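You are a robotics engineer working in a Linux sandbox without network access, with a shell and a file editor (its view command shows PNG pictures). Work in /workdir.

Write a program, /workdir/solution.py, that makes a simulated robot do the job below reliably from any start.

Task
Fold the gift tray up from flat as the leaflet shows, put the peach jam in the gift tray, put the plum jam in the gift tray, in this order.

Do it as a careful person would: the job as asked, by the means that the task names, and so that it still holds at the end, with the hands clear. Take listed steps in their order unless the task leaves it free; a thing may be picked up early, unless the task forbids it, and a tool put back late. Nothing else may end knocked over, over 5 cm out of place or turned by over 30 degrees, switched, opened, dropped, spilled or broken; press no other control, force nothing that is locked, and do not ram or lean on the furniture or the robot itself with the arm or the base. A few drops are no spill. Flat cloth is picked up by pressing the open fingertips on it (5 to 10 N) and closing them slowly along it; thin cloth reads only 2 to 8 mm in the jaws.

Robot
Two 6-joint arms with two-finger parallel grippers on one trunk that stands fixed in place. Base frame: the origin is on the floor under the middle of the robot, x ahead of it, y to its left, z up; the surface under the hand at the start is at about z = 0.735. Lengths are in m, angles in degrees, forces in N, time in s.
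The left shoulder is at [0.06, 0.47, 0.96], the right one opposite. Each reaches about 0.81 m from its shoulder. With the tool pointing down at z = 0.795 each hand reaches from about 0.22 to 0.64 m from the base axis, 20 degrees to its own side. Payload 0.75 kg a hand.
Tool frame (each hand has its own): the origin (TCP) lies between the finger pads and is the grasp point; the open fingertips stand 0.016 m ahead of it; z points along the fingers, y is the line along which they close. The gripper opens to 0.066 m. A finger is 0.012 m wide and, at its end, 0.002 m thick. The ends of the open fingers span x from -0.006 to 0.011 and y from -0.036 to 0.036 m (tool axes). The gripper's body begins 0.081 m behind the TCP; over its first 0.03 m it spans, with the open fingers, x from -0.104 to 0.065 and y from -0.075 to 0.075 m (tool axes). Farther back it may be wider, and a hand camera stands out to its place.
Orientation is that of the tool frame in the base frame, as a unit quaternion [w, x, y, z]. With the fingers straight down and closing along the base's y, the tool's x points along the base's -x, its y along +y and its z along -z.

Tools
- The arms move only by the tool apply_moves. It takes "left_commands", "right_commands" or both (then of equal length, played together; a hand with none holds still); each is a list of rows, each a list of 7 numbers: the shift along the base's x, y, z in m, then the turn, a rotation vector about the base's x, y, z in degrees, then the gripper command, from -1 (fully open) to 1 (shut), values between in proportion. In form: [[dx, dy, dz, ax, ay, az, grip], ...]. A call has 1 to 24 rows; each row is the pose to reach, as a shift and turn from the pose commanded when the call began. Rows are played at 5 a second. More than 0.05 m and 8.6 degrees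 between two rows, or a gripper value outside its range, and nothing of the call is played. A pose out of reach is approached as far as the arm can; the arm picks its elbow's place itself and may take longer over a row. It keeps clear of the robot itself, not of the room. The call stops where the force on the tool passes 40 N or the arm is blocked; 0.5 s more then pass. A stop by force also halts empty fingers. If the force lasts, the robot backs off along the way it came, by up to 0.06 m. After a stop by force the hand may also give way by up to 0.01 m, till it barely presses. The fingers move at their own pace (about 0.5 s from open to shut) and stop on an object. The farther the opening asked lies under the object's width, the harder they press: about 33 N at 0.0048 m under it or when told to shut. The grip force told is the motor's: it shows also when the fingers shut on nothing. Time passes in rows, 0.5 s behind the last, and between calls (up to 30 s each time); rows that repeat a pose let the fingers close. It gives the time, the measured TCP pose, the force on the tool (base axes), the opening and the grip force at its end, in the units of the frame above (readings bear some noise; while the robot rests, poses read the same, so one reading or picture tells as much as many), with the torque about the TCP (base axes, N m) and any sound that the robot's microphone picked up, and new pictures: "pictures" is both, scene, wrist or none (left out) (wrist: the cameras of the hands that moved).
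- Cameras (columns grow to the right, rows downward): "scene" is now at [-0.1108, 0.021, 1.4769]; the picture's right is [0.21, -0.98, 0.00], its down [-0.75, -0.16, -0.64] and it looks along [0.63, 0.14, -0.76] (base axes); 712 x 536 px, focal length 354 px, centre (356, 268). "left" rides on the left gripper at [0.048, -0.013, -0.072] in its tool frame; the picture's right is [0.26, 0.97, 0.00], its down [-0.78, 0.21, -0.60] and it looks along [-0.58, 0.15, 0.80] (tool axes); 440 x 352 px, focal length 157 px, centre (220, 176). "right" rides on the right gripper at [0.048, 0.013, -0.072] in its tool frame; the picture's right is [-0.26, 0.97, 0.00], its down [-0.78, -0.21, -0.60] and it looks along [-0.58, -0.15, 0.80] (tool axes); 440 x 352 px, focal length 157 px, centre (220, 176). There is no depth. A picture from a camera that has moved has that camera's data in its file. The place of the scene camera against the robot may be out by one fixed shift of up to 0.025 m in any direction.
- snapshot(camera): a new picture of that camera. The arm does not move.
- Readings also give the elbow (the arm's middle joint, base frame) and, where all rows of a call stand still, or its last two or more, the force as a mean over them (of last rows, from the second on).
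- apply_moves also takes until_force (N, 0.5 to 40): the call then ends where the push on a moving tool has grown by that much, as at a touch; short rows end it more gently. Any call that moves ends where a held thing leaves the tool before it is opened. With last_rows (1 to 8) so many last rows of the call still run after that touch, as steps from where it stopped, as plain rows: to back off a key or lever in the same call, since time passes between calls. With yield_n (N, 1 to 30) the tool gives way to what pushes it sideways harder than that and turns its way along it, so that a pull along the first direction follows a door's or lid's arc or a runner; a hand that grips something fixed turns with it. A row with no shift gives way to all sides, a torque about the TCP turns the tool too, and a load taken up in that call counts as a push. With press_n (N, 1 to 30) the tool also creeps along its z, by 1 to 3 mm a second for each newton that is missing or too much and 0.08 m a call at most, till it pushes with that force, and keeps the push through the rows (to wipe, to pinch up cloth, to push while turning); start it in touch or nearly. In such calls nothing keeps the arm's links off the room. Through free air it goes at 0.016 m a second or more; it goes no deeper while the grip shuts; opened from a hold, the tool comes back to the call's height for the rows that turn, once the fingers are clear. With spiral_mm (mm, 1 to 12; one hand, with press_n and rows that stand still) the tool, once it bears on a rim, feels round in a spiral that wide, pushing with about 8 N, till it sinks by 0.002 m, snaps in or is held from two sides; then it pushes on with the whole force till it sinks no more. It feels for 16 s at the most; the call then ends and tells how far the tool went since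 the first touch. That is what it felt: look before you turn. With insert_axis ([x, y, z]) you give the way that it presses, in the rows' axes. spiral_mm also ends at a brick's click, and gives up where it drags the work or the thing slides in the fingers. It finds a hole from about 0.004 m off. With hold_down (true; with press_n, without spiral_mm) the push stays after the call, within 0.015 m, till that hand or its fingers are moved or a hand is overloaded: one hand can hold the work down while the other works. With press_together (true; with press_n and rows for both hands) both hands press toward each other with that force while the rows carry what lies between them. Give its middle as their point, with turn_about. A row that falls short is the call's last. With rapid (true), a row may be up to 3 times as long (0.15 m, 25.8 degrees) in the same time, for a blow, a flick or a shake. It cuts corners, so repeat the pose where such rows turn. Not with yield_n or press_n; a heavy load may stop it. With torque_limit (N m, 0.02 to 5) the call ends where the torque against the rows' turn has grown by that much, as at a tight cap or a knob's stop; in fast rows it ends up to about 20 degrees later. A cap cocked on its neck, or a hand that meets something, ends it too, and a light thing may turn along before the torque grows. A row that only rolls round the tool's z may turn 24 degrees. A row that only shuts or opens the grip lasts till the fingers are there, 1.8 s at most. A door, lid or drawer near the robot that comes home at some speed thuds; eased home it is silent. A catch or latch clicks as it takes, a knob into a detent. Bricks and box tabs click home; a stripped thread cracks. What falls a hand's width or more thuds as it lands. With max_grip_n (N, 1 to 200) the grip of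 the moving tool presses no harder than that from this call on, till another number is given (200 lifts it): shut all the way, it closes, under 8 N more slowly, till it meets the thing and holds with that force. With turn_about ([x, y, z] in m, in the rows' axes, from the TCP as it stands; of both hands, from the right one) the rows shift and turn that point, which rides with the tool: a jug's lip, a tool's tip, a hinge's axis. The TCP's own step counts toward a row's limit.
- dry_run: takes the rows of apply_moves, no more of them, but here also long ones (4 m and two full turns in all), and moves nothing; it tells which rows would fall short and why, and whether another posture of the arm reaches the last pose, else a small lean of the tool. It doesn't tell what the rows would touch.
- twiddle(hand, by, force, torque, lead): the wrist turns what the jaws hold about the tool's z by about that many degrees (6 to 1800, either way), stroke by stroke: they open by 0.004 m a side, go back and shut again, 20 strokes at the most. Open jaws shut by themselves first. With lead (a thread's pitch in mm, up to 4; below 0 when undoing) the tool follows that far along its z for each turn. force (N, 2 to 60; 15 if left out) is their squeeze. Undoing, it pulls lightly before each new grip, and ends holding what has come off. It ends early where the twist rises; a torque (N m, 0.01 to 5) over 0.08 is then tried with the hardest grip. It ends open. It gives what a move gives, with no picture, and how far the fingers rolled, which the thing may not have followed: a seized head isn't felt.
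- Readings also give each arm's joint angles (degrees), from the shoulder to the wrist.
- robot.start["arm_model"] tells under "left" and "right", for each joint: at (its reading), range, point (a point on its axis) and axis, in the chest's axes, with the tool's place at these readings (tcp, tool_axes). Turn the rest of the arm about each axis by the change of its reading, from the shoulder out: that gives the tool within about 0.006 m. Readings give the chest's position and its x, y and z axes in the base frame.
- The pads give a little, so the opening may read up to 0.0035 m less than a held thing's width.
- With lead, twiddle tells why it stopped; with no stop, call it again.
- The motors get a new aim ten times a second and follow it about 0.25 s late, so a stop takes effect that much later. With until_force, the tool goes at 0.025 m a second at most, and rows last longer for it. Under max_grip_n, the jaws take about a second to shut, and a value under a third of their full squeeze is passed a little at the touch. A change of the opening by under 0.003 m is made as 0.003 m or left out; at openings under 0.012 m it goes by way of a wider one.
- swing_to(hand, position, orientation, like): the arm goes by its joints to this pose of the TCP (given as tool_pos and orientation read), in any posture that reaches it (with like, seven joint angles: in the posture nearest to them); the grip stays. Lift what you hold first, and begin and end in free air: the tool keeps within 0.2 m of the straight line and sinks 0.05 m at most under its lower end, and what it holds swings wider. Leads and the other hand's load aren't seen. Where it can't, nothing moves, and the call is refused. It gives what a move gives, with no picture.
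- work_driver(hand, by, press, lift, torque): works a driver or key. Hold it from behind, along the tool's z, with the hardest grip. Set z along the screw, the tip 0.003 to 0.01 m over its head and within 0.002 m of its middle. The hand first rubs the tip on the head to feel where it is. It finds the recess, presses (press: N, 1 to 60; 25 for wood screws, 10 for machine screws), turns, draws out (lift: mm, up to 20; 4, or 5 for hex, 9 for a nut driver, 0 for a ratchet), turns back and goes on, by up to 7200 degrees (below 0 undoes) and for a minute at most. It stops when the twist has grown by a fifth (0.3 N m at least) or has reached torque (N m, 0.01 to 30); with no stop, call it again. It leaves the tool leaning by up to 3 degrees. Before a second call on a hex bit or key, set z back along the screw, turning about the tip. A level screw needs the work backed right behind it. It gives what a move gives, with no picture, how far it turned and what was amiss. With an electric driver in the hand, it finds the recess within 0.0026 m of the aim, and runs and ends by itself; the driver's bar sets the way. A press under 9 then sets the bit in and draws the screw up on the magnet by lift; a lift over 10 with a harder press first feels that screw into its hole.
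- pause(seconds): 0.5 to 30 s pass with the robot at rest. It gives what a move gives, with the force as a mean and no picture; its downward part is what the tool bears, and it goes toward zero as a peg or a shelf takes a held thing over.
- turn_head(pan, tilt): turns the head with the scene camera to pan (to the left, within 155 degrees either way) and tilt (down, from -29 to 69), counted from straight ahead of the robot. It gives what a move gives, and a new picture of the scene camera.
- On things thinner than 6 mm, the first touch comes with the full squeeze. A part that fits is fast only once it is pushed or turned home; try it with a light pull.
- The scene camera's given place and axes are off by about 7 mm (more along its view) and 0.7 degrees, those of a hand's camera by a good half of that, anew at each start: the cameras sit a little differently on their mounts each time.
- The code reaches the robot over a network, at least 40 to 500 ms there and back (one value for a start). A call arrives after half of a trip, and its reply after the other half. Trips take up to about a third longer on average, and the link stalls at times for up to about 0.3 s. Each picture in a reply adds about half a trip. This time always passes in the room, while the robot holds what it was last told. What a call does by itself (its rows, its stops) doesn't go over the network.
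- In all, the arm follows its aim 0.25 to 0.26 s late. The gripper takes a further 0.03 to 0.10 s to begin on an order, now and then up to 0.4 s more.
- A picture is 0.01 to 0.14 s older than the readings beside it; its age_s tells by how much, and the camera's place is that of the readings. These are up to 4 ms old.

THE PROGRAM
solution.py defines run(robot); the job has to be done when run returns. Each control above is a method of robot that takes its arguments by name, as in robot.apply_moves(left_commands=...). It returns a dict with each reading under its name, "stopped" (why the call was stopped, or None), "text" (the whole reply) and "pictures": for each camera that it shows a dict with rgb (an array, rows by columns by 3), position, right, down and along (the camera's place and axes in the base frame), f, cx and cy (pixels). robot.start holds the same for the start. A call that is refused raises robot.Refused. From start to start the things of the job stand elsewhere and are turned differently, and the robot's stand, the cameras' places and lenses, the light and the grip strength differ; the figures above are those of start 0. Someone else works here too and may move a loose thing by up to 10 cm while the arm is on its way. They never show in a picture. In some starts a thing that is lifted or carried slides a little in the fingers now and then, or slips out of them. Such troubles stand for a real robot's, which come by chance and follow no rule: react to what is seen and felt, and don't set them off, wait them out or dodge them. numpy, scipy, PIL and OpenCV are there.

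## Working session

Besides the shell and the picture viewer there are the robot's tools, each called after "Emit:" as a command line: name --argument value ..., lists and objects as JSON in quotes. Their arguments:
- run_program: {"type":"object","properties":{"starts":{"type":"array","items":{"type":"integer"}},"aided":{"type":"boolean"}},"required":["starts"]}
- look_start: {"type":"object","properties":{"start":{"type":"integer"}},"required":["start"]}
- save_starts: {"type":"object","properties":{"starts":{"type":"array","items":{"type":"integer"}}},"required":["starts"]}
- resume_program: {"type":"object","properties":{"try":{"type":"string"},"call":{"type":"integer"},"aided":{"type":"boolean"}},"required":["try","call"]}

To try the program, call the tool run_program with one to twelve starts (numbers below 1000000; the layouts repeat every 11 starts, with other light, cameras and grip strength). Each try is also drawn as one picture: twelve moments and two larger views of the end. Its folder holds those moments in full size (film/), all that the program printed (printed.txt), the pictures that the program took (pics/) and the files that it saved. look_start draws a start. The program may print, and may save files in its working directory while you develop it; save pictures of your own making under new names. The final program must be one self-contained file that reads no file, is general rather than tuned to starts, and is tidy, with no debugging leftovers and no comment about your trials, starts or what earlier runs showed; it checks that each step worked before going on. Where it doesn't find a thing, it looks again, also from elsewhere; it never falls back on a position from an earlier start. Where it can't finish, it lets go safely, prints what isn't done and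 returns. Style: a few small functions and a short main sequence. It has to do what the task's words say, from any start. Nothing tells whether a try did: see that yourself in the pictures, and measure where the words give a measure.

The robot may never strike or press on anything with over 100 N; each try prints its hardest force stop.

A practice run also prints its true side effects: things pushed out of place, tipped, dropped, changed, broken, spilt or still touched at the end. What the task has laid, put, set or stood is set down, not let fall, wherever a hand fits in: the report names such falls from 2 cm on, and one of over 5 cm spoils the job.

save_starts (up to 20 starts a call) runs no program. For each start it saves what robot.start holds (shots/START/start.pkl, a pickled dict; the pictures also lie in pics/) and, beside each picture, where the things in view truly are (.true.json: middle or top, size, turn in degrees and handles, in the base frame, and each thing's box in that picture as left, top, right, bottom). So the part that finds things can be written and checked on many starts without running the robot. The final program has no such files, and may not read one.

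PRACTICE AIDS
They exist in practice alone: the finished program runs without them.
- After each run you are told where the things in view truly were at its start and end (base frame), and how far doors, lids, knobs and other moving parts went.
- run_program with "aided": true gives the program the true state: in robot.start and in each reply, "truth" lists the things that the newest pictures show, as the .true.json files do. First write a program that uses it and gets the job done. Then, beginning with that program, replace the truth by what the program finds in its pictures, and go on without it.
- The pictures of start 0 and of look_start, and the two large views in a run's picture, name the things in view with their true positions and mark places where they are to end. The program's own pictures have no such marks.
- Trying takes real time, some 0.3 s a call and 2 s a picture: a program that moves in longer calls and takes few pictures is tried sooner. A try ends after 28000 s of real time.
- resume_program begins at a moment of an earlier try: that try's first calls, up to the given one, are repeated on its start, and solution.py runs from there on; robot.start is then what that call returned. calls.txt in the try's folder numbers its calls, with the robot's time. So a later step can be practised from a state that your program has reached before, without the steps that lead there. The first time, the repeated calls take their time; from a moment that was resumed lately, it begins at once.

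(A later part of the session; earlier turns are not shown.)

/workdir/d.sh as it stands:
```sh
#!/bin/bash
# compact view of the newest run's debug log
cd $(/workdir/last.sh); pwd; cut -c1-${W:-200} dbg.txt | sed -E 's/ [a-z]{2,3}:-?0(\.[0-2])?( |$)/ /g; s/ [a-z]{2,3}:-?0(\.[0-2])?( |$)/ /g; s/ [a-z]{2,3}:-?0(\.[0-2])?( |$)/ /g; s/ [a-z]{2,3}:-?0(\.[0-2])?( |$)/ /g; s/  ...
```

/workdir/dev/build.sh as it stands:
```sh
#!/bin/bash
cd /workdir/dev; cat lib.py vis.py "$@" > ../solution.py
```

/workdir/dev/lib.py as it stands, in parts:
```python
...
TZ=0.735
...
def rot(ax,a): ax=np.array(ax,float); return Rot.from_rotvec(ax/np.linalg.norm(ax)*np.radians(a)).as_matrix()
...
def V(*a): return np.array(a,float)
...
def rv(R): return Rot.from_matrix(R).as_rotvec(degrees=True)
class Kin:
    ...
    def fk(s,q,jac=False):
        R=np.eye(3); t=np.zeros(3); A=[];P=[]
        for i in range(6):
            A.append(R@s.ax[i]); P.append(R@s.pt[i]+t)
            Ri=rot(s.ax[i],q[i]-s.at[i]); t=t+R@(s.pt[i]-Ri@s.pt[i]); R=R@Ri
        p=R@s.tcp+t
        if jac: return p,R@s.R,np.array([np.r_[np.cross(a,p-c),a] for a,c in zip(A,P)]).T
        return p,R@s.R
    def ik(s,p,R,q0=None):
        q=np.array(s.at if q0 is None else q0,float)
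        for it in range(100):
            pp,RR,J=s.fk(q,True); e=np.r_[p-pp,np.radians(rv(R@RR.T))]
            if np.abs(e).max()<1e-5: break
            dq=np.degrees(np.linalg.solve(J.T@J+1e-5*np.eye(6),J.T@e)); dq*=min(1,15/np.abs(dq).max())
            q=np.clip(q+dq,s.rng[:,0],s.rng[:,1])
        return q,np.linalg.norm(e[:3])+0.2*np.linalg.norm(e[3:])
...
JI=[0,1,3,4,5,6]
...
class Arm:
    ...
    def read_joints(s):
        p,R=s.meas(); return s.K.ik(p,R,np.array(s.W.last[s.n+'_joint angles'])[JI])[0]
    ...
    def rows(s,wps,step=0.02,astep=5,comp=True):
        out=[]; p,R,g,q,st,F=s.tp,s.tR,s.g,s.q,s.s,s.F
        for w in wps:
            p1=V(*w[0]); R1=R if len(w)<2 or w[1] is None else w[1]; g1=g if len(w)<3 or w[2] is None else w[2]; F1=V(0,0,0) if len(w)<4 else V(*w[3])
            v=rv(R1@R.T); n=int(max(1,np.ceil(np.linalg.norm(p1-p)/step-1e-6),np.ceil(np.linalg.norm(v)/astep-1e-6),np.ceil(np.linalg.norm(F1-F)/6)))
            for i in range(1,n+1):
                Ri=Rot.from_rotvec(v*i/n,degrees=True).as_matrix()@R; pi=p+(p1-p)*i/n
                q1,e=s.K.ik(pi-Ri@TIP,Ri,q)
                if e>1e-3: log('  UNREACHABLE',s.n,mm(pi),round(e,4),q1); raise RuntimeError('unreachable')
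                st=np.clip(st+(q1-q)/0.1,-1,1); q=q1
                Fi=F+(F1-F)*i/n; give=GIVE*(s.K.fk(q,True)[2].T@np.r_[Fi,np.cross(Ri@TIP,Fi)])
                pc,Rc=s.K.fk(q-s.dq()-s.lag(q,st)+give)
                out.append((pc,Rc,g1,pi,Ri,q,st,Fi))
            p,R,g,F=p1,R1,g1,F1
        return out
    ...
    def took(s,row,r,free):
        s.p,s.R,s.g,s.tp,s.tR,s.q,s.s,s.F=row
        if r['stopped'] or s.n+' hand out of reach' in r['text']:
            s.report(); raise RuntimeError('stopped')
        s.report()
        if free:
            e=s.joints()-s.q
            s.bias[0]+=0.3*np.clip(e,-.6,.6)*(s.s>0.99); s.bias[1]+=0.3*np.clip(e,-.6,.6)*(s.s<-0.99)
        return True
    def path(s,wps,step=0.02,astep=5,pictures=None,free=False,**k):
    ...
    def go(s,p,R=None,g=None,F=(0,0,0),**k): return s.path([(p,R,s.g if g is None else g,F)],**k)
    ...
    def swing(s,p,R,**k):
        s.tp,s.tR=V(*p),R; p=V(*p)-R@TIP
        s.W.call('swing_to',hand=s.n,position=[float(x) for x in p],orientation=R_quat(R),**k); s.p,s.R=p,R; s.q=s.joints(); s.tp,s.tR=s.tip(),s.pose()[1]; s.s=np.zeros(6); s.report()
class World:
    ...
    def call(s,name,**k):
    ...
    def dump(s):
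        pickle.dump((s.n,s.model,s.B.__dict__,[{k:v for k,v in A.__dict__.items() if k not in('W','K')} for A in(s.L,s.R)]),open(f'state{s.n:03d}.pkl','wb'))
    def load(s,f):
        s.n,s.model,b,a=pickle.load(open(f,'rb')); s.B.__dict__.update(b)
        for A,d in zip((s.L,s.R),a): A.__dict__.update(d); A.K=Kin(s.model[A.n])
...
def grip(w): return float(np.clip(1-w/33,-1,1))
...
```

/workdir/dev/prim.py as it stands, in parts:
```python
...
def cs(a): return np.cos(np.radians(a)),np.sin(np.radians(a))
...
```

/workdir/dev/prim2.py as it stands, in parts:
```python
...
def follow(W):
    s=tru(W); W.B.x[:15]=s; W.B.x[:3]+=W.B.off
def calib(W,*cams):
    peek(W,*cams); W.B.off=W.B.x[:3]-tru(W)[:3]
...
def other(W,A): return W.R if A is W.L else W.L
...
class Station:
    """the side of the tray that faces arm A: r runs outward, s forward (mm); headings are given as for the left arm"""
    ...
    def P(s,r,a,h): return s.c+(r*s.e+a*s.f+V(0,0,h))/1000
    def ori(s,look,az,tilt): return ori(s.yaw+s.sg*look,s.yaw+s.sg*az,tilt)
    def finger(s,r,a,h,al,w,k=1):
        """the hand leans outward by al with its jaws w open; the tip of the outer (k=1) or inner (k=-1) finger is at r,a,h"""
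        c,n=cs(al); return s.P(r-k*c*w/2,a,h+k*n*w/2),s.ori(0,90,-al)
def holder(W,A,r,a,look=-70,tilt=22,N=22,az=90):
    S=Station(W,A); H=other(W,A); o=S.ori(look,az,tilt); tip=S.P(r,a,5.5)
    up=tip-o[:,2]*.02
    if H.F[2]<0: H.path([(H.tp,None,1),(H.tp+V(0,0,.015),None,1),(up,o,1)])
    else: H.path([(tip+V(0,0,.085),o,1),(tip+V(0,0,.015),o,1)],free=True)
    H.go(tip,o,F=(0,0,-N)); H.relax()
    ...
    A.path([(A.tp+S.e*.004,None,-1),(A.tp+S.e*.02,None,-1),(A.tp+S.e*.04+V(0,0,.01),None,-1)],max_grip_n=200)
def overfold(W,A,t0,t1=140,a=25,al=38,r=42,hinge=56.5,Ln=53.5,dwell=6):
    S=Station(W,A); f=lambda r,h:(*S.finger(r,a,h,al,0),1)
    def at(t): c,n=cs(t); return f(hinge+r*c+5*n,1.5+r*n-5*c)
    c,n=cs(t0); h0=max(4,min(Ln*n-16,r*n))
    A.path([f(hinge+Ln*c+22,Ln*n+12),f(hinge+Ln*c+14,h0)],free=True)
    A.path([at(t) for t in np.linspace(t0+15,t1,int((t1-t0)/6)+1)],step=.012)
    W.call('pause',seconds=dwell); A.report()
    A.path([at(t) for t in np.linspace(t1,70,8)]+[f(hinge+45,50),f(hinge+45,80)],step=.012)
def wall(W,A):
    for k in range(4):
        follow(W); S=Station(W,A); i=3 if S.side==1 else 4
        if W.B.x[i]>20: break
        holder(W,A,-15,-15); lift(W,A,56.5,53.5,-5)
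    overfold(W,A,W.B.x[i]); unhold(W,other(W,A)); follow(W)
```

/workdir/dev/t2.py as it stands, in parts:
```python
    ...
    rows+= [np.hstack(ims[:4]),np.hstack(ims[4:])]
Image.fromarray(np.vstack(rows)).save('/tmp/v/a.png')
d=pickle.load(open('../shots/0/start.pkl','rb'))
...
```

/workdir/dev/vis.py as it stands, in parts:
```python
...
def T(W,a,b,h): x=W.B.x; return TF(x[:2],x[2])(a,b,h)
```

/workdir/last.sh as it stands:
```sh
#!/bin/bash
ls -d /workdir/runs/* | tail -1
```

Emit:
resume_program --try "030_start0" --call 17 --aided true

```text
start 0: the program ran to its end; ended at 53 s after 15 calls; force stops 0; side effects: gift tray is still touched; picture: runs/032_start0/film.png
truly, at the start (base frame, m): gift tray middle [0.42, -0.012, 0.736], turned -66.0 degrees; peach jam middle [0.559, 0.241, 0.782], turned 71.0 degrees; gift tray inside top [0.423, -0.01, 0.738], turned -66.0 degrees; plum jam middle [0.461, 0.292, 0.782], turned 51.0 degrees; gift tray front wall middle [0.344, -0.047, 0.736], turned to -0.0 degrees (shut 90.0, open 0.0); gift tray right front ear middle [0.393, -0.15, 0.736], turned to -0.0 degrees (shut 90.0, open 0.0); gift tray left front ear middle [0.298, 0.058, 0.736], turned to -0.0 degrees (shut 90.0, open 0.0); gift tray right outer wall middle [0.469, -0.121, 0.736], turned to 0.0 degrees (shut 90.0, open 0.0); gift tray left outer wall middle [0.37, 0.097, 0.736], turned to 0.0 degrees (shut 90.0, open 0.0); gift tray right wall top middle [0.482, -0.148, 0.736], turned to -0.0 degrees (shut 90.0, open 0.0); gift tray back wall middle [0.495, 0.022, 0.736], turned to -0.0 degrees (shut 90.0, open 0.0); gift tray left wall top middle [0.358, 0.124, 0.736], turned to -0.0 degrees (shut 90.0, open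 0.0); gift tray right inner wall middle [0.494, -0.175, 0.736], turned to -0.0 degrees (shut 90.0, open 0.0); gift tray right back ear middle [0.542, -0.083, 0.736], turned to -0.0 degrees (shut 90.0, open 0.0); gift tray left back ear middle [0.447, 0.126, 0.736], turned to 0.0 degrees (shut 90.0, open 0.0); gift tray left inner wall middle [0.345, 0.151, 0.736], turned to -0.0 degrees (shut 90.0, open 0.0)
truly, at the end (base frame, m): gift tray middle [0.417, -0.059, 0.736], turned -10.0 degrees; peach jam middle [0.559, 0.241, 0.782], turned 71.0 degrees; gift tray inside top [0.417, -0.055, 0.738], turned -10.0 degrees; plum jam middle [0.461, 0.292, 0.782], turned 51.0 degrees; gift tray front wall middle [0.402, -0.141, 0.737], turned to 0.1 degrees (shut 90.0, open 0.0); gift tray back wall middle [0.431, 0.023, 0.74], turned to 6.7 degrees (shut 90.0, open 0.0); gift tray left outer wall middle [0.299, -0.037, 0.737], turned to 0.2 degrees (shut 90.0, open 0.0); gift tray left front ear middle [0.289, -0.119, 0.737], turned to 0.0 degrees (shut 90.0, open 0.0); gift tray left back ear middle [0.318, 0.042, 0.739], turned to 0.1 degrees (shut 90.0, open 0.0); gift tray left wall top middle [0.269, -0.032, 0.737], turned to -0.1 degrees (shut 90.0, open 0.0); gift tray right outer wall middle [0.535, -0.08, 0.737], turned to 0.2 degrees (shut 90.0, open 0.0); gift tray right front ear middle [0.515, -0.16, 0.737], turned to 0.0 degrees (shut 90.0, open 0.0); gift tray right back ear middle [0.544, 0.001, 0.739], turned to 0.1 degrees (shut 90.0, open 0.0); gift tray left inner wall middle [0.24, -0.027, 0.737], turned to 0.1 degrees (shut 90.0, open 0.0); gift tray right wall top middle [0.564, -0.086, 0.737], turned to -0.1 degrees (shut 90.0, open 0.0); gift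 tray right inner wall middle [0.593, -0.091, 0.737], turned to 0.1 degrees (shut 90.0, open 0.0)
truly, parts that move: gift tray front wall turns from 90 (shut) to 0 (open) degrees: -0 at the start, -0 to 0.1 on the way, 0.1 at the end; gift tray right front ear turns from 90 (shut) to 0 (open) degrees: -0 at the start, -0 to -0 on the way, 0 at the end; gift tray left front ear turns from 90 (shut) to 0 (open) degrees: -0 at the start, -0 to -0 on the way, 0 at the end; gift tray right outer wall turns from 90 (shut) to 0 (open) degrees: 0 at the start, 0 to 0.2 on the way, 0.2 at the end; gift tray left outer wall turns from 90 (shut) to 0 (open) degrees: 0 at the start, 0 to 0.3 on the way, 0.2 at the end; gift tray right wall top turns from 90 (shut) to 0 (open) degrees: -0 at the start, -0.1 to -0 on the way, -0.1 at the end; gift tray back wall turns from 90 (shut) to 0 (open) degrees: -0 at the start, -0 to 22.7 on the way, 6.7 at the end; gift tray left wall top turns from 90 (shut) to 0 (open) degrees: -0 at the start, -0.1 to -0 on the way, -0.1 at the end
```

```bash
cd /workdir; W=170 ./d.sh
```

```text
/workdir/runs/032_start0
#18 r aim [-15 -15 20] d [-1.6 -0.2 -0.5] F [2 2 4] w 0.0 g 24.5 | [415 -56] -9 
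#19 r aim [-15 -15 6] d [-4.4 -4.6 -1.2] F [-8 -13 33] w 0.0 g 24.3 | [415 -56] -9 
#20 r aim [-15 -15 6] d [-4.3 -4.7 -1.2] F [-5 -7 23] w 0.0 g 24.4 | [415 -56] -9 
#21 l aim [-15 90 20] d [-4.9 3.6 -5.4] F [-12 10 5] w 52.0 g 0.1 | [415 -56] -9 
#22 l aim [-15 90 6] d [-4.4 3.1 1.4] F [-19 16 16] w 52.8 g 2.5 | [415 -56] -9 
#23 l aim [-15 90 6] d [-0.7 9.1 -2.2] F [-11 15 17] w 20.0 g 6.5 | [415 -57] -9 
#24 l aim [-15 100 6] d [-0.4 0.4 -2.4] F [7 2 -7] w 15.6 g 5.6 | [415 -57] -9 
#24 r aim [-15 -15 6] d [-3.8 -5.2 -1.3] F [-2 -4 23] w 0.0 g 24.8 | [415 -57] -9 
#25 l aim [-15 100 10] d [0.3 3.1 -5.6] F [-1 11 -8] w 9.6 g 9.9 | [416 -57] -10 bw:1.9
#25 r aim [-15 -15 6] d [-3.5 -5.5 -1.3] F [-2 -5 22] w 0.0 g 24.0 | [416 -57] -10 bw:1.9
#26 l aim [-15 99 14] d [0.7 4.1 -7.2] F [-5 13 -8] w 8.4 g 7.0 | [416 -58] -10 bw:4.4
#26 r aim [-15 -15 6] d [-3.5 -5.6 -1.3] F [-1 -4 23] w 0.0 g 23.9 | [416 -58] -10 bw:4.4
#27 l aim [-15 98 17] d [0.7 4.7 -8.3] F [-4 14 -10] w 8.0 g 5.7 | [416 -58] -10 bw:7
#27 r aim [-15 -15 6] d [-3.2 -5.9 -1.1] F [-1 -5 24] w 0.0 g 23.9 | [416 -58] -10 bw:7
#28 l aim [-15 97 21] d [1.4 5.1 -8.2] F [-3 14 -9] w 8.0 g 6.6 | [416 -58] -10 bw:11.2
#28 r aim [-15 -15 6] d [-2.9 -6. -1.1] F [-2 -5 23] w 0.0 g 24.5 | [416 -58] -10 bw:11.2
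#29 l aim [-15 95 25] d [1.5 6. -8.3] F [-3 13 -9] w 8.0 g 6.9 | [416 -58] -10 bw:15.9
#29 r aim [-15 -15 6] d [-2.8 -6.2 -1.1] F [-1 -6 24] w 0.0 g 24.3 | [416 -58] -10 bw:15.9
#30 l aim [-15 93 29] d [2.2 5.5 -6.6] F [-5 15 -8] w 8.0 g 6.5 | [416 -59] -10 bw:22.7
#30 r aim [-15 -15 6] d [-2.6 -6.4 -1.1] F [-1 -7 24] w 0.0 g 24.6 | [416 -59] -10 bw:22.7
#31 l aim [-15 90 33] d [-3.2 -15.1 8.1] F [0 0 -6] w 0.0 g 5.4 | [417 -59] -10 bw:6.7
#31 r aim [-15 -15 6] d [-2.5 -6.4 -1.] F [-2 -5 22] w 0.0 g 24.6 | [417 -59] -10 bw:6.7
#32 l aim [-15 130 43] d [1.4 -1. -0.1] F [13 -10 -4] w 65.6 g 0.1 | [417 -59] -10 bw:6.7
32 52.6 s apply_moves
```

```bash
cd /workdir/dev; python3 - <<'E'
s=open('lib.py').read()
s=s.replace("st=np.clip(st+(q1-q)/0.1,-1,1); q=q1","st=np.clip(st+(q1-q)/0.1,-1,1)*(len(w)<5); q=q1")
s=s.replace("0.3*np.clip(e,-.6,.6)*(s.s>0.99)","0.5*np.clip(e,-.6,.6)*(s.s>0.99)").replace("0.3*np.clip(e,-.6,.6)*(s.s<-0.99)","0.5*np.clip(e,-.6,.6)*(s.s<-0.99)")
open('lib.py','w').write(s)
s=open('prim2.py').read()
a=s.index('def holder'); b=s.index('def overfold')
s=s[:a]+'''def holder(W,A,r,a,look=-70,tilt=22,N=32,az=90):
    S=Station(W,A); H=other(W,A); o=S.ori(look,az,tilt); tip=S.P(r,a,4.5)
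    if H.F[2]<0: H.path([(H.tp,None,1,V(0,0,0),'soft'),(H.tp+V(0,0,.015),None,1),(tip+V(0,0,.012),o,1)])
    else: H.path([(tip+V(0,0,.085),o,1),(tip+V(0,0,.015),o,1)],free=True)
    H.path([(tip,o,1)]+[(tip,o,1,V(0,0,-f),'soft') for f in(0,N,N,N,N*.7)])
def unhold(W,H): H.path([(H.tp,None,1,V(0,0,0),'soft'),(H.tp+V(0,0,.085),None,1)])
def width(W,A): return W.last[A.n+'_gripper_width']*1000
def lift(W,A,hinge,Ln,a=0,al=12,G=10,top=55,w=60):
    S=Station(W,A); h0=2*cs(al)[1]; r0=hinge+Ln+6; Fin=1.5*G
    A.path([(*S.finger(r0,a,max(35,A.tp[2]*1000-TZ*1000-20),al,w),grip(w)),(*S.finger(r0,a,25,al,w),grip(w))],free=True,max_grip_n=200)
    A.go(*S.finger(r0,a,10,al,w),free=True)
    A.path([S.finger(r0,a,h0,al,w),(*S.finger(r0,a,h0,al,w),grip(w),V(0,0,-6),'soft')],step=.008)
    A.path([(A.tp,None,1,A.F,'soft')],max_grip_n=4); w=width(W,A)
    A.path([(*S.finger(hinge+Ln,a,h0,al,w),1,V(0,0,-6)-Fin*S.e,'soft')]*2,max_grip_n=G)
    at=lambda t:(*S.finger(hinge+Ln*cs(t)[0],a,h0+Ln*cs(t)[1],al,w),1,-Fin*S.e)
    for ts in (np.linspace(3,22,10),np.linspace(22,26,10),np.linspace(26,32,10),np.linspace(32,top,10),[top]*12):
        A.path([at(t) for t in ts])
        if width(W,A)<2: break
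    ok=width(W,A)>2
    A.path([(A.tp+S.e*.004,None,-1),(A.tp+S.e*.02,None,-1),(A.tp+S.e*.04+V(0,0,.01),None,-1)],max_grip_n=200)
    return ok
'''+s[b:]
a=s.index('def wall')
s=s[:a]+'''def wall(W,A):
    holder(W,A,-15,-15)
    for k in range(4):
        follow(W); S=Station(W,A); i=3 if S.side==1 else 4
        if W.B.x[i]>20: break
        lift(W,A,56.5,53.5,-15,**(dict(al=12,G=10) if W.B.x[i]<3 else dict(al=20,G=8)))
    overfold(W,A,W.B.x[i]); unhold(W,other(W,A)); follow(W)
'''
open('prim2.py','w').write(s)
E
cat > e23.py <<'E'
def run(robot):
    W=World(robot); L,R=W.L,W.R; B=W.B
    W.load('/workdir/runs/030_start0/state017.pkl'); follow(W)
    wall(W,L); W.dump(); wall(W,R); calib(W,'left','right','scene'); W.dump()
E
./build.sh prim.py prim2.py e23.py
```

```text
(no output)
```

Emit:
resume_program --try "030_start0" --call 17 --aided true

```text
start 0: the program ran to its end; ended at 212 s after 78 calls; force stops 0; side effects: none; picture: runs/033_start0/film.png
truly, at the start (base frame, m): gift tray middle [0.42, -0.012, 0.736], turned -66.0 degrees; peach jam middle [0.559, 0.241, 0.782], turned 71.0 degrees; gift tray inside top [0.423, -0.01, 0.738], turned -66.0 degrees; plum jam middle [0.461, 0.292, 0.782], turned 51.0 degrees; gift tray front wall middle [0.344, -0.047, 0.736], turned to -0.0 degrees (shut 90.0, open 0.0); gift tray right front ear middle [0.393, -0.15, 0.736], turned to -0.0 degrees (shut 90.0, open 0.0); gift tray left front ear middle [0.298, 0.058, 0.736], turned to -0.0 degrees (shut 90.0, open 0.0); gift tray right outer wall middle [0.469, -0.121, 0.736], turned to 0.0 degrees (shut 90.0, open 0.0); gift tray left outer wall middle [0.37, 0.097, 0.736], turned to 0.0 degrees (shut 90.0, open 0.0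); gift tray right wall top middle [0.482, -0.148, 0.736], turned to -0.0 degrees (shut 90.0, open 0.0); gift tray back wall middle [0.495, 0.022, 0.736], turned to -0.0 degrees (shut 90.0, open 0.0); gift tray left wall top middle [0.358, 0.124, 0.736], turned to -0.0 degrees (shut 90.0, open 0.0); gift tray right inner wall middle [0.494, -0.175, 0.736], turned to -0.0 degrees (shut 90.0, open 0.0); gift tray right back ear middle [0.542, -0.083, 0.736], turned to -0.0 degrees (shut 90.0, open 0.0); gift tray left back ear middle [0.447, 0.126, 0.736], turned to 0.0 degrees (shut 90.0, open 0.0); gift tray left inner wall middle [0.345, 0.151, 0.736], turned to -0.0 degrees (shut 90.0, open 0.0)
truly, at the end (base frame, m): gift tray middle [0.421, -0.05, 0.736], turned -8.0 degrees; peach jam middle [0.559, 0.241, 0.782], turned 71.0 degrees; gift tray inside top [0.421, -0.046, 0.738], turned -8.0 degrees; plum jam middle [0.461, 0.292, 0.782], turned 51.0 degrees; gift tray front wall middle [0.409, -0.132, 0.737], turned to 2.0 degrees (shut 90.0, open 0.0); gift tray back wall middle [0.433, 0.032, 0.737], turned to 0.4 degrees (shut 90.0, open 0.0); gift tray right front ear middle [0.522, -0.148, 0.737], turned to 0.2 degrees (shut 90.0, open 0.0); gift tray left outer wall middle [0.302, -0.032, 0.737], turned to 0.8 degrees (shut 90.0, open 0.0); gift tray left back ear middle [0.32, 0.048, 0.737], turned to 0.5 degrees (shut 90.0, open 0.0); gift tray left wall top middle [0.273, -0.028, 0.737], turned to -0.1 degrees (shut 90.0, open 0.0); gift tray right outer wall middle [0.54, -0.068, 0.737], turned to 0.0 degrees (shut 90.0, open 0.0); gift tray left front ear middle [0.295, -0.114, 0.737], turned to 0.2 degrees (shut 90.0, open 0.0); gift tray right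 back ear middle [0.546, 0.014, 0.737], turned to 0.1 degrees (shut 90.0, open 0.0); gift tray right wall top middle [0.569, -0.072, 0.737], turned to -0.1 degrees (shut 90.0, open 0.0); gift tray left inner wall middle [0.244, -0.024, 0.738], turned to 0.0 degrees (shut 90.0, open 0.0); gift tray right inner wall middle [0.598, -0.077, 0.737], turned to 0.1 degrees (shut 90.0, open 0.0)
truly, parts that move: gift tray front wall turns from 90 (shut) to 0 (open) degrees: -0 at the start, -0.1 to 18.2 on the way, 2 at the end; gift tray right front ear turns from 90 (shut) to 0 (open) degrees: -0 at the start, -0 to 0.2 on the way, 0.2 at the end; gift tray left front ear turns from 90 (shut) to 0 (open) degrees: -0 at the start, -0 to 0.2 on the way, 0.2 at the end; gift tray right outer wall turns from 90 (shut) to 0 (open) degrees: 0 at the start, 0 to 0.1 on the way, 0 at the end; gift tray left outer wall turns from 90 (shut) to 0 (open) degrees: 0 at the start, 0 to 1 on the way, 0.8 at the end; gift tray right wall top turns from 90 (shut) to 0 (open) degrees: -0 at the start, -0.1 to -0 on the way, -0.1 at the end; gift tray back wall turns from 90 (shut) to 0 (open) degrees: -0 at the start, -0 to 0.5 on the way, 0.4 at the end; gift tray left wall top turns from 90 (shut) to 0 (open) degrees: -0 at the start, -0.1 to -0 on the way, -0.1 at the end
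```

```bash
cd /workdir; W=170 ./d.sh
```

```text
/workdir/runs/033_start0
#18 r aim [-15 -15 20] d [-1.5 -0.5 -0.3] F [2 2 4] w 0.0 g 24.5 | [415 -56] -9 
#19 r aim [-15 -15 4] d [-1. -1.7 0.4] F [-3 -3 13] w 0.0 g 24.5 | [414 -56] -9 
#20 l aim [-15 87 31] d [-4.3 2.7 -3.1] F [-7 5 4] w 60.0 g 0.2 | [414 -57] -9 
#21 l aim [-15 87 16] d [-2. 1. -2.5] F [-3 5 3] w 60.0 g 0.1 | [414 -57] -9 
#22 l aim [-15 87 7] d [-0.9 -0.2 1.8] F [-3 2 2] w 60.0 g 0.1 | [414 -57] -9 
#23 l aim [-15 87 7] d [1.5 1.2 2.4] F [-6 5 2] w 0.0 g 0.1 | [414 -57] -9 
#24 l aim [-15 110 0] d [-2.3 -19.3 4.1] F [14 -13 1] w 0.0 g 0.1 | [414 -57] -9 
#25 l aim [-15 106 20] d [-1.6 -15.2 6.4] F [0 1 -6] w 0.0 g 0.0 | [414 -57] -9 
#26 l aim [-15 146 30] d [2.4 -1.5 -0.4] F [14 -10 -6] w 65.6 g 0.1 | [414 -57] -9 
#27 l aim [-15 87 31] d [-1.9 1.1 -2.9] F [-12 10 4] w 59.6 g 0.0 | [414 -57] -9 
#28 l aim [-15 87 16] d [-1.6 0.5 -0.7] F [-8 7 4] w 59.6 g 0.0 | [414 -57] -9 
#29 l aim [-15 87 7] d [-0.2 -0.7 1.9] F [-3 3 2] w 59.6 g 0.1 | [414 -57] -9 
#30 l aim [-15 87 7] d [1.3 0.9 1.2] F [5 -3 1] w 7.2 g 0.0 | [414 -58] -9 
#31 l aim [-15 106 1] d [-1.9 -18.4 3.3] F [15 -14 -1] w 0.0 g 0.1 | [414 -58] -9 
#32 l aim [-15 103 21] d [-1.4 -14.6 6.4] F [-2 2 -6] w 0.0 g 0.1 | [414 -58] -9 
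#33 l aim [-15 143 31] d [3. -2.5 1.5] F [14 -10 -5] w 66.0 g 0.0 | [414 -58] -9 
#34 l aim [-15 87 31] d [-0.4 0. -1.2] F [-9 7 4] w 60.0 g 0.0 | [414 -58] -9 
#35 l aim [-15 87 16] d [1.5 -1.1 1.5] F [-1 0 3] w 60.0 g 0.0 | [414 -58] -9 
#36 l aim [-15 87 7] d [0.2 -0.3 2.] F [-7 6 2] w 60.0 g 0.1 | [414 -58] -9 
#37 l aim [-15 87 7] d [1.1 2.2 1.8] F [-13 10 1] w 0.0 g 15.2 | [415 -58] -9 
#38 l aim [-15 110 0] d [-2.3 -18.9 4.1] F [9 -9 -1] w 0.0 g 15.3 | [415 -58] -9 
#39 l aim [-15 106 20] d [-0.8 -14.2 6.3] F [-2 1 -7] w 0.0 g 16.0 | [415 -58] -9 
#40 l aim [-15 146 30] d [1.2 -1.7 0.5] F [13 -8 -4] w 65.6 g 0.0 | [415 -58] -9 
#41 l aim [-15 87 31] d [-0.5 2.4 -0.9] F [-8 8 3] w 59.6 g 0.1 | [415 -58] -9 
#42 l aim [-15 87 16] d [-0.5 -0.1 -0.1] F [-2 3 4] w 59.6 g 0.0 | [415 -58] -9 
#43 l aim [-15 87 7] d [-0.6 -0.3 1.7] F [-9 6 4] w 59.6 g 0.0 | [415 -58] -9 
#44 l aim [-15 87 7] d [1.4 1.8 1.3] F [-6 6 0] w 0.0 g 25.2 | [415 -59] -9 
#45 l aim [-15 110 0] d [-2.2 -19.2 4.2] F [14 -14 -1] w 0.0 g 25.3 | [415 -59] -9 
#46 l aim [-15 106 20] d [-0.8 -15. 7.2] F [1 1 -7] w 0.0 g 24.9 | [415 -59] -9 
#47 l aim [-15 146 30] d [2.5 -1.7 0.9] F [14 -9 -5] w 66.0 g 0.1 | [415 -59] -9 
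#48 l aim [25 124 4] d [1.5 0. -0.5] F [-7 4 5] w 0.0 g 25.7 | [415 -59] -9 
#49 l aim [25 34 37] d [-1. 1.2 -1.8] F [-16 10 4] w 0.0 g 25.8 | [415 -59] -10 
#50 l aim [25 28 32] d [-1.1 1.8 -2.6] F [-15 10 4] w 0.0 g 26.2 | [415 -59] -10 
#51 l aim [25 28 32] d [-0.6 0.4 -3.2] F [-10 7 4] w 0.0 g 26.4 | [415 -59] -10 
#52 l aim [25 102 80] d [4.3 -0.1 3.3] F [13 -7 -6] w 0.0 g 25.9 | [415 -59] -10 
#53 r aim [-15 -13 90] d [-0. -0.3 -0.4] F [-2 -2 -7] w 0.0 g 25.0 | [416 -57] -10 
#54 l aim [-15 15 20] d [1. -1.7 3.3] F [3 -2 4] w 0.0 g 26.0 | [416 -57] -10 
#55 l aim [-15 15 4] d [0.4 1.4 1.1] F [-2 0 13] w 0.0 g 26.1 | [415 -57] -10 
#56 r aim [-15 -87 31] d [1. -0.5 1.1] F [2 3 5] w 60.4 g 0.1 | [415 -57] -10 
#57 r aim [-15 -87 16] d [0.6 -0.3 0.1] F [2 2 4] w 60.4 g 0.0 | [415 -57] -10 
#58 r aim [-15 -87 7] d [-0.5 -1.1 0.7] F [-3 -3 2] w 60.4 g 0.0 | [415 -57] -10 
#59 r aim [-15 -87 7] d [2.4 -5.1 -0.2] F [1 -5 7] w 29.2 g 2.7 | [416 -55] -10 
#60 r aim [-15 -96 4] d [1.9 10.9 3.1] F [-1 -1 -3] w 15.2 g 0.0 | [416 -55] -10 
#61 r aim [-15 -92 24] d [2.3 12.2 6.3] F [-1 -3 -8] w 0.8 g 0.1 | [416 -55] -10 
#62 r aim [-15 -132 34] d [0.3 1.2 -2.5] F [8 10 -5] w 65.6 g 0.0 | [416 -55] -10 
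#63 r aim [-15 -87 31] d [-2. -2.1 -2.3] F [-6 -9 4] w 59.6 g 0.1 | [416 -55] -10 
#64 r aim [-15 -87 16] d [-0.6 0. 0.1] F [-1 0 4] w 59.6 g 0.0 | [416 -55] -10 
#65 r aim [-15 -87 7] d [-0.4 0.1 0.8] F [1 2 2] w 59.6 g 0.1 | [416 -55] -10 
#66 r aim [-15 -87 7] d [3.7 -6.7 -1.3] F [-1 -7 2] w 30.8 g 3.2 | [416 -54] -10 
#67 r aim [-15 -95 4] d [5.2 0.3 0.2] F [3 -7 4] w 24.8 g 6.6 | [417 -53] -9 
#68 r aim [-15 -91 24] d [2. 13.2 8.1] F [-1 -2 -6] w 0.0 g 25.6 | [419 -51] -9 
#69 r aim [-15 -131 34] d [1.2 1.6 -2.3] F [8 9 -6] w 65.6 g 0.0 | [419 -51] -9 
#70 r aim [-15 -87 31] d [-1.9 -2.1 -1.5] F [-6 -8 4] w 59.6 g 0.0 | [419 -51] -9 
#71 r aim [-15 -87 16] d [-0.2 -0.1 -0.9] F [-1 0 4] w 59.6 g 0.1 | [419 -51] -9 
#72 r aim [-15 -87 7] d [-0.9 -0.3 0.7] F [-3 -2 1] w 59.6 g 0.0 | [419 -51] -9 
#73 r aim [-15 -87 7] d [3.5 -6. -0.8] F [-1 -8 3] w 33.6 g 3.3 | [419 -51] -9 
#74 r aim [-15 -94 4] d [6.3 -0.9 0.3] F [0 -14 3] w 28.0 g 8.2 | [419 -50] -9 
#75 r aim [-15 -90 24] d [1.2 10.6 5.9] F [-1 -1 -5] w 15.2 g 0.1 | [420 -50] -9 
#76 r aim [-15 -88 27] d [1.2 13.2 6.4] F [0 -2 -8] w 0.4 g 0.0 | [420 -50] -9 
#77 r aim [-15 -128 37] d [0.4 1.6 -1.4] F [8 9 -5] w 65.6 g 0.1 | [420 -50] -9 
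#78 r aim [-15 -87 31] d [-1.7 -0.9 -0.9] F [-5 -8 3] w 59.6 g 0.2 | [420 -50] -9 
#79 r aim [-15 -87 16] d [-0.4 2.7 2.1] F [2 3 4] w 59.6 g 0.1 | [420 -50] -9 
#80 r aim [-15 -87 7] d [0.3 0.4 1.2] F [-4 -4 1] w 59.6 g 0.0 | [420 -50] -9 
#81 r aim [-15 -87 7] d [4.5 -5.2 -0.] F [-2 -9 5] w 34.0 g 3.2 | [420 -50] -9 
#82 r aim [-15 -93 4] d [5.6 0. 2.1] F [2 -10 12] w 29.6 g 7.2 | [420 -50] -9 
#83 r aim [-15 -90 24] d [6.6 -5.3 -5.2] F [0 -13 -8] w 21.6 g 7.5 | [421 -49] -9 fw:14.4
#84 r aim [-15 -88 27] d [7.5 -5.6 -5.3] F [-1 -16 -8] w 20.4 g 8.0 | [421 -48] -9 fw:18.2
#85 r aim [-15 -85 32] d [2.8 12.3 6.4] F [-1 -2 -8] w 0.0 g 0.0 | [421 -48] -9 fw:2
#86 r aim [-15 -125 42] d [0.7 2.7 -1.6] F [6 9 -5] w 66.0 g 0.1 | [421 -48] -9 fw:2
#87 r aim [25 -124 4] d [3.5 -1.6 0.1] F [-7 -6 6] w 0.0 g 25.5 | [421 -48] -9 fw:2
#88 r aim [25 -34 37] d [0.7 -0.5 -0.6] F [-6 -7 5] w 0.0 g 26.0 | [421 -48] -9 fw:2
#89 r aim [25 -28 32] d [1. -0.1 -0.8] F [-8 -8 5] w 0.0 g 25.9 | [421 -49] -9 fw:2
#90 r aim [25 -28 32] d [2.1 0.8 -0.4] F [-5 -6 4] w 0.0 g 25.7 | [421 -49] -9 fw:2
#91 r aim [25 -102 80] d [-0.1 -0.2 -1.7] F [-3 -1 -7] w 0.0 g 26.1 | [421 -49] -9 fw:2
#92 l aim [-18 8 90] d [0. 1.4 -0.7] F [-1 2 -6] w 0.0 g 26.0 | [421 -50] -8 fw:2
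 LOOK ('left', 'right', 'scene') 578 782 [421.2 -53.3] -8.8 [0.2 -0.5 0.1 1.9 -1.1 1.1] [-0.6 -0. -0.3 -0.1 2. 3.]
 TRUTH | [421 -50] -8 fw:2
 tip in tray left [-17.9 8.6 89.2]
 tip in tray right [24.1 -100.6 80.9]
95 211.8 s snapshot
```

```bash
cd /workdir/dev; cat > e24.py <<'E'
def run(robot):
    W=World(robot); L,R=W.L,W.R; rng=np.random.default_rng(1); D=[]
    for A,O in((L,R),(R,L)):
        O.swing(V(.3,O.sg*.35,.98),ori(0))
        A.swing(V(.42,0,.86),ori(0,-90*A.sg,10)); p,Rm=A.p,A.R
        for k in range(14):
            while True:
                tip=V(rng.uniform(.3,.5),A.sg*rng.uniform(-.06,.08)-.02,rng.uniform(.79,.85)); o=ori(-A.sg*rng.uniform(-30,100),-A.sg*rng.uniform(45,100),rng.uniform(0,35))
                q,e=A.K.ik(tip,o,A.read_joints())
                if e<1e-4 and abs(q[4])>25: break
            q0=A.K.ik(p,Rm,A.read_joints())[0]
            for j in range(5):
                q1=q if j==0 else q+rng.uniform(-1,1,6)*V(2,1.5,2,3,3,3)
                qs=np.linspace(q0,q1,max(3,int(np.abs(q1-q0).max()/3)+2))[1:]
                for i in range(0,len(qs),24):
                    ps=[A.K.fk(x) for x in qs[i:i+24]]
                    r=W.call('apply_moves',**{A.n+'_commands':[[*map(float,(*(a-p),*rv(b@Rm.T))),1] for a,b in ps]}); p,Rm=ps[-1]
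                if r['stopped']: print(r['stopped']); break
                D.append((A.n,q0,q1,A.read_joints(),np.r_[r[A.n+'_wrist_force'],r[A.n+'_wrist_torque']],r[A.n+'_joint angles'])); q0=q1
            pickle.dump((W.model,D),open('ident.pkl','wb'))
E
./build.sh prim.py prim2.py e24.py
```

```text
(no output)
```

Emit:
run_program --starts '[0,1]' --aided true

```text
start 0: the program ran to its end; ended at 239 s after 151 calls; force stops 0; side effects: none; picture: runs/034_start0/film.png
truly, at the start (base frame, m): gift tray middle [0.42, -0.012, 0.736], turned -66.0 degrees; peach jam middle [0.559, 0.241, 0.782], turned 71.0 degrees; gift tray inside top [0.423, -0.01, 0.738], turned -66.0 degrees; plum jam middle [0.461, 0.292, 0.782], turned 51.0 degrees; gift tray front wall middle [0.344, -0.047, 0.736], turned to -0.0 degrees (shut 90.0, open 0.0); gift tray right front ear middle [0.393, -0.15, 0.736], turned to -0.0 degrees (shut 90.0, open 0.0); gift tray left front ear middle [0.298, 0.058, 0.736], turned to -0.0 degrees (shut 90.0, open 0.0); gift tray right outer wall middle [0.469, -0.121, 0.736], turned to 0.0 degrees (shut 90.0, open 0.0); gift tray left outer wall middle [0.37, 0.097, 0.736], turned to 0.0 degrees (shut 90.0, open 0.0); gift tray right wall top middle [0.482, -0.148, 0.736], turned to -0.0 degrees (shut 90.0, open 0.0); gift tray back wall middle [0.495, 0.022, 0.736], turned to -0.0 degrees (shut 90.0, open 0.0); gift tray left wall top middle [0.358, 0.124, 0.736], turned to -0.0 degrees (shut 90.0, open 0.0); gift tray right inner wall middle [0.494, -0.175, 0.736], turned to -0.0 degrees (shut 90.0, open 0.0); gift tray right back ear middle [0.542, -0.083, 0.736], turned to -0.0 degrees (shut 90.0,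 open 0.0); gift tray left back ear middle [0.447, 0.126, 0.736], turned to 0.0 degrees (shut 90.0, open 0.0); gift tray left inner wall middle [0.345, 0.151, 0.736], turned to -0.0 degrees (shut 90.0, open 0.0)
truly, at the end (base frame, m): gift tray middle [0.42, -0.012, 0.736], turned -66.0 degrees; peach jam middle [0.559, 0.241, 0.782], turned 71.0 degrees; gift tray inside top [0.423, -0.01, 0.738], turned -66.0 degrees; plum jam middle [0.461, 0.292, 0.782], turned 51.0 degrees; gift tray right outer wall middle [0.469, -0.121, 0.736], turned to 0.0 degrees (shut 90.0, open 0.0); gift tray right wall top middle [0.482, -0.148, 0.736], turned to -0.0 degrees (shut 90.0, open 0.0); gift tray right back ear middle [0.542, -0.083, 0.736], turned to -0.0 degrees (shut 90.0, open 0.0); gift tray right inner wall middle [0.494, -0.175, 0.736], turned to -0.0 degrees (shut 90.0, open 0.0); gift tray right front ear middle [0.393, -0.15, 0.736], turned to -0.0 degrees (shut 90.0, open 0.0); gift tray back wall middle [0.495, 0.022, 0.736], turned to -0.0 degrees (shut 90.0, open 0.0); gift tray front wall middle [0.344, -0.047, 0.736], turned to -0.0 degrees (shut 90.0, open 0.0); gift tray left outer wall middle [0.37, 0.097, 0.736], turned to 0.0 degrees (shut 90.0, open 0.0); gift tray left back ear middle [0.447, 0.126, 0.736], turned to 0.0 degrees (shut 90.0, open 0.0); gift tray left front ear middle [0.298, 0.058, 0.736], turned to -0.0 degrees (shut 90.0, open 0.0); gift tray left wall top middle [0.358, 0.124, 0.736], turned to -0.0 degrees (shut 90.0, open 0.0); gift tray left inner wall middle [0.345, 0.151, 0.736], turned to -0.0 degrees (shut 90.0, open 0.0)
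truly, parts that move: gift tray front wall turns from 90 (shut) to 0 (open) degrees: -0 at the start, -0 to -0 on the way, -0 at the end; gift tray right front ear turns from 90 (shut) to 0 (open) degrees: -0 at the start, -0 to -0 on the way, -0 at the end; gift tray left front ear turns from 90 (shut) to 0 (open) degrees: -0 at the start, -0 to -0 on the way, -0 at the end; gift tray right outer wall turns from 90 (shut) to 0 (open) degrees: 0 at the start, 0 to 0 on the way, 0 at the end; gift tray left outer wall turns from 90 (shut) to 0 (open) degrees: 0 at the start, 0 to 0 on the way, 0 at the end; gift tray right wall top turns from 90 (shut) to 0 (open) degrees: -0 at the start, -0 to -0 on the way, -0 at the end; gift tray back wall turns from 90 (shut) to 0 (open) degrees: -0 at the start, -0 to -0 on the way, -0 at the end; gift tray left wall top turns from 90 (shut) to 0 (open) degrees: -0 at the start, -0 to -0 on the way, -0 at the end

start 1: the program ran to its end; ended at 257 s after 151 calls; force stops 0; side effects: none; picture: runs/034_start1/film.png
truly, at the start (base frame, m): gift tray middle [0.464, -0.081, 0.736], turned -64.0 degrees; peach jam middle [0.624, 0.245, 0.782], turned 102.0 degrees; gift tray inside top [0.468, -0.08, 0.738], turned -64.0 degrees; plum jam middle [0.515, 0.237, 0.782], turned 82.0 degrees; gift tray front wall middle [0.389, -0.118, 0.736], turned to -0.0 degrees (shut 90.0, open 0.0); gift tray left front ear middle [0.341, -0.014, 0.736], turned to -0.0 degrees (shut 90.0, open 0.0); gift tray right front ear middle [0.44, -0.22, 0.736], turned to -0.0 degrees (shut 90.0, open 0.0); gift tray left inner wall middle [0.386, 0.08, 0.736], turned to -0.0 degrees (shut 90.0, open 0.0); gift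 tray left outer wall middle [0.412, 0.027, 0.736], turned to 0.0 degrees (shut 90.0, open 0.0); gift tray left wall top middle [0.399, 0.053, 0.736], turned to -0.0 degrees (shut 90.0, open 0.0); gift tray right outer wall middle [0.516, -0.189, 0.736], turned to 0.0 degrees (shut 90.0, open 0.0); small jam board middle [0.569, 0.241, 0.741], turned 94.0 degrees; gift tray left back ear middle [0.488, 0.057, 0.736], turned to 0.0 degrees (shut 90.0, open 0.0); gift tray right wall top middle [0.529, -0.216, 0.736], turned to -0.0 degrees (shut 90.0, open 0.0); gift tray back wall middle [0.539, -0.045, 0.736], turned to -0.0 degrees (shut 90.0, open 0.0); gift tray right inner wall middle [0.542, -0.243, 0.736], turned to -0.0 degrees (shut 90.0, open 0.0)
truly, at the end (base frame, m): gift tray middle [0.464, -0.081, 0.736], turned -64.0 degrees; peach jam middle [0.624, 0.245, 0.782], turned 102.0 degrees; gift tray inside top [0.468, -0.08, 0.738], turned -64.0 degrees; plum jam middle [0.515, 0.237, 0.782], turned 82.0 degrees; gift tray front wall middle [0.389, -0.118, 0.736], turned to -0.0 degrees (shut 90.0, open 0.0); gift tray back wall middle [0.539, -0.045, 0.736], turned to -0.0 degrees (shut 90.0, open 0.0); gift tray right outer wall middle [0.516, -0.189, 0.736], turned to 0.0 degrees (shut 90.0, open 0.0); gift tray right front ear middle [0.44, -0.22, 0.736], turned to -0.0 degrees (shut 90.0, open 0.0); gift tray left outer wall middle [0.412, 0.027, 0.736], turned to 0.0 degrees (shut 90.0, open 0.0); gift tray right wall top middle [0.529, -0.216, 0.736], turned to -0.0 degrees (shut 90.0, open 0.0); gift tray left front ear middle [0.341, -0.014, 0.736], turned to -0.0 degrees (shut 90.0, open 0.0); gift tray left back ear middle [0.488, 0.057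, 0.736], turned to 0.0 degrees (shut 90.0, open 0.0); gift tray left wall top middle [0.399, 0.053, 0.736], turned to -0.0 degrees (shut 90.0, open 0.0); gift tray right inner wall middle [0.542, -0.243, 0.736], turned to -0.0 degrees (shut 90.0, open 0.0); gift tray left inner wall middle [0.386, 0.08, 0.736], turned to -0.0 degrees (shut 90.0, open 0.0); small jam board middle [0.569, 0.241, 0.741], turned 94.0 degrees
truly, parts that move: gift tray front wall turns from 90 (shut) to 0 (open) degrees: -0 at the start, -0 to -0 on the way, -0 at the end; gift tray left front ear turns from 90 (shut) to 0 (open) degrees: -0 at the start, -0 to -0 on the way, -0 at the end; gift tray right front ear turns from 90 (shut) to 0 (open) degrees: -0 at the start, -0 to -0 on the way, -0 at the end; gift tray left inner wall turns from 90 (shut) to 0 (open) degrees: -0 at the start, -0 to -0 on the way, -0 at the end; gift tray left outer wall turns from 90 (shut) to 0 (open) degrees: 0 at the start, 0 to 0 on the way, 0 at the end; gift tray left wall top turns from 90 (shut) to 0 (open) degrees: -0 at the start, -0 to -0 on the way, -0 at the end; gift tray right outer wall turns from 90 (shut) to 0 (open) degrees: 0 at the start, 0 to 0 on the way, 0 at the end; gift tray left back ear turns from 90 (shut) to 0 (open) degrees: 0 at the start, 0 to 0 on the way, 0 at the end
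```

```bash
cd /workdir/dev; cat > id1.py <<'E'
exec(open('lib.py').read())
import matplotlib; matplotlib.use('Agg'); import matplotlib.pyplot as plt
fig,ax=plt.subplots(2,6,figsize=(18,7))
def grav(K,q):
    "lever arms (horizontal) of elbow, wrist and tool about each joint"
    R=np.eye(3); t=np.zeros(3); A=[];P=[]
    for i in range(6):
        A.append(R@K.ax[i]); P.append(R@K.pt[i]+t); Ri=rot(K.ax[i],q[i]-K.at[i]); t=t+R@(K.pt[i]-Ri@K.pt[i]); R=R@Ri
    tcp=R@K.tcp+t; Rt=R@K.R; pts=[P[2],P[4],tcp,tcp+Rt[:,0]*.1]; own=[1,3,5,5]
    return np.array([[np.cross(A[j],p-P[j])[2]*(j<=o) for p,o in zip(pts,own)] for j in range(6)])
for st in (0,1):
    model,D=pickle.load(open(f'../runs/034_start{st}/ident.pkl','rb'))
    for n in('left','right'):
        K=Kin(model[n]); d=[x for x in D if x[0]==n]
        q0,q1,qm,w,ja=[np.array([x[i] for x in d]) for i in range(1,6)]
        tau=np.array([K.fk(q,True)[2].T@x for q,x in zip(qm,w)]); G=np.array([grav(K,q) for q in qm]); e=qm-q1
        print(st,n,'read vs joints',np.abs(qm-ja[:,JI]).mean(0))
        mv=qm-np.r_[qm[:1],qm[:-1]]; sg=np.sign(mv)*(np.abs(mv)>.3)
        for j in range(6):
            X=np.c_[tau[:,j],np.ones(len(e)),G[:,j]]; c=np.linalg.lstsq(X,e[:,j],rcond=1e-3)[0]
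            m=sg[:,j]!=0; X2=np.c_[sg[:,j],np.ones(len(e)),G[:,j],sg[:,j]*G[:,j,2]][m]; c2=np.linalg.lstsq(X2,e[m,j],rcond=1e-2)[0]
            print('  ',j,np.round(c,2),'rms %.2f'%np.std(X@c-e[:,j]),'| by sign',np.round(c2,2),'rms %.2f'%np.std(X2@c2-e[m,j]),'tau %.2f %.2f'%(np.median(tau[sg[:,j]>0,j]),np.median(tau[sg[:,j]<0,j])))
            ax[0,j].plot(np.clip(q1-q0,-4,4)[:,j],e[:,j],'.',label=f'{st}{n}'); ax[1,j].plot(tau[:,j],e[:,j],'.')
ax[0,0].legend(); plt.tight_layout(); plt.savefig('/tmp/v/a.png',dpi=80)
E
mkdir -p /tmp/v; python3 id1.py
```

```text
Traceback (most recent call last):
  File "/workdir/dev/id1.py", line 2, in <module>
    import matplotlib; matplotlib.use('Agg'); import matplotlib.pyplot as plt
    ^^^^^^^^^^^^^^^^^
ModuleNotFoundError: No module named 'matplotlib'
```

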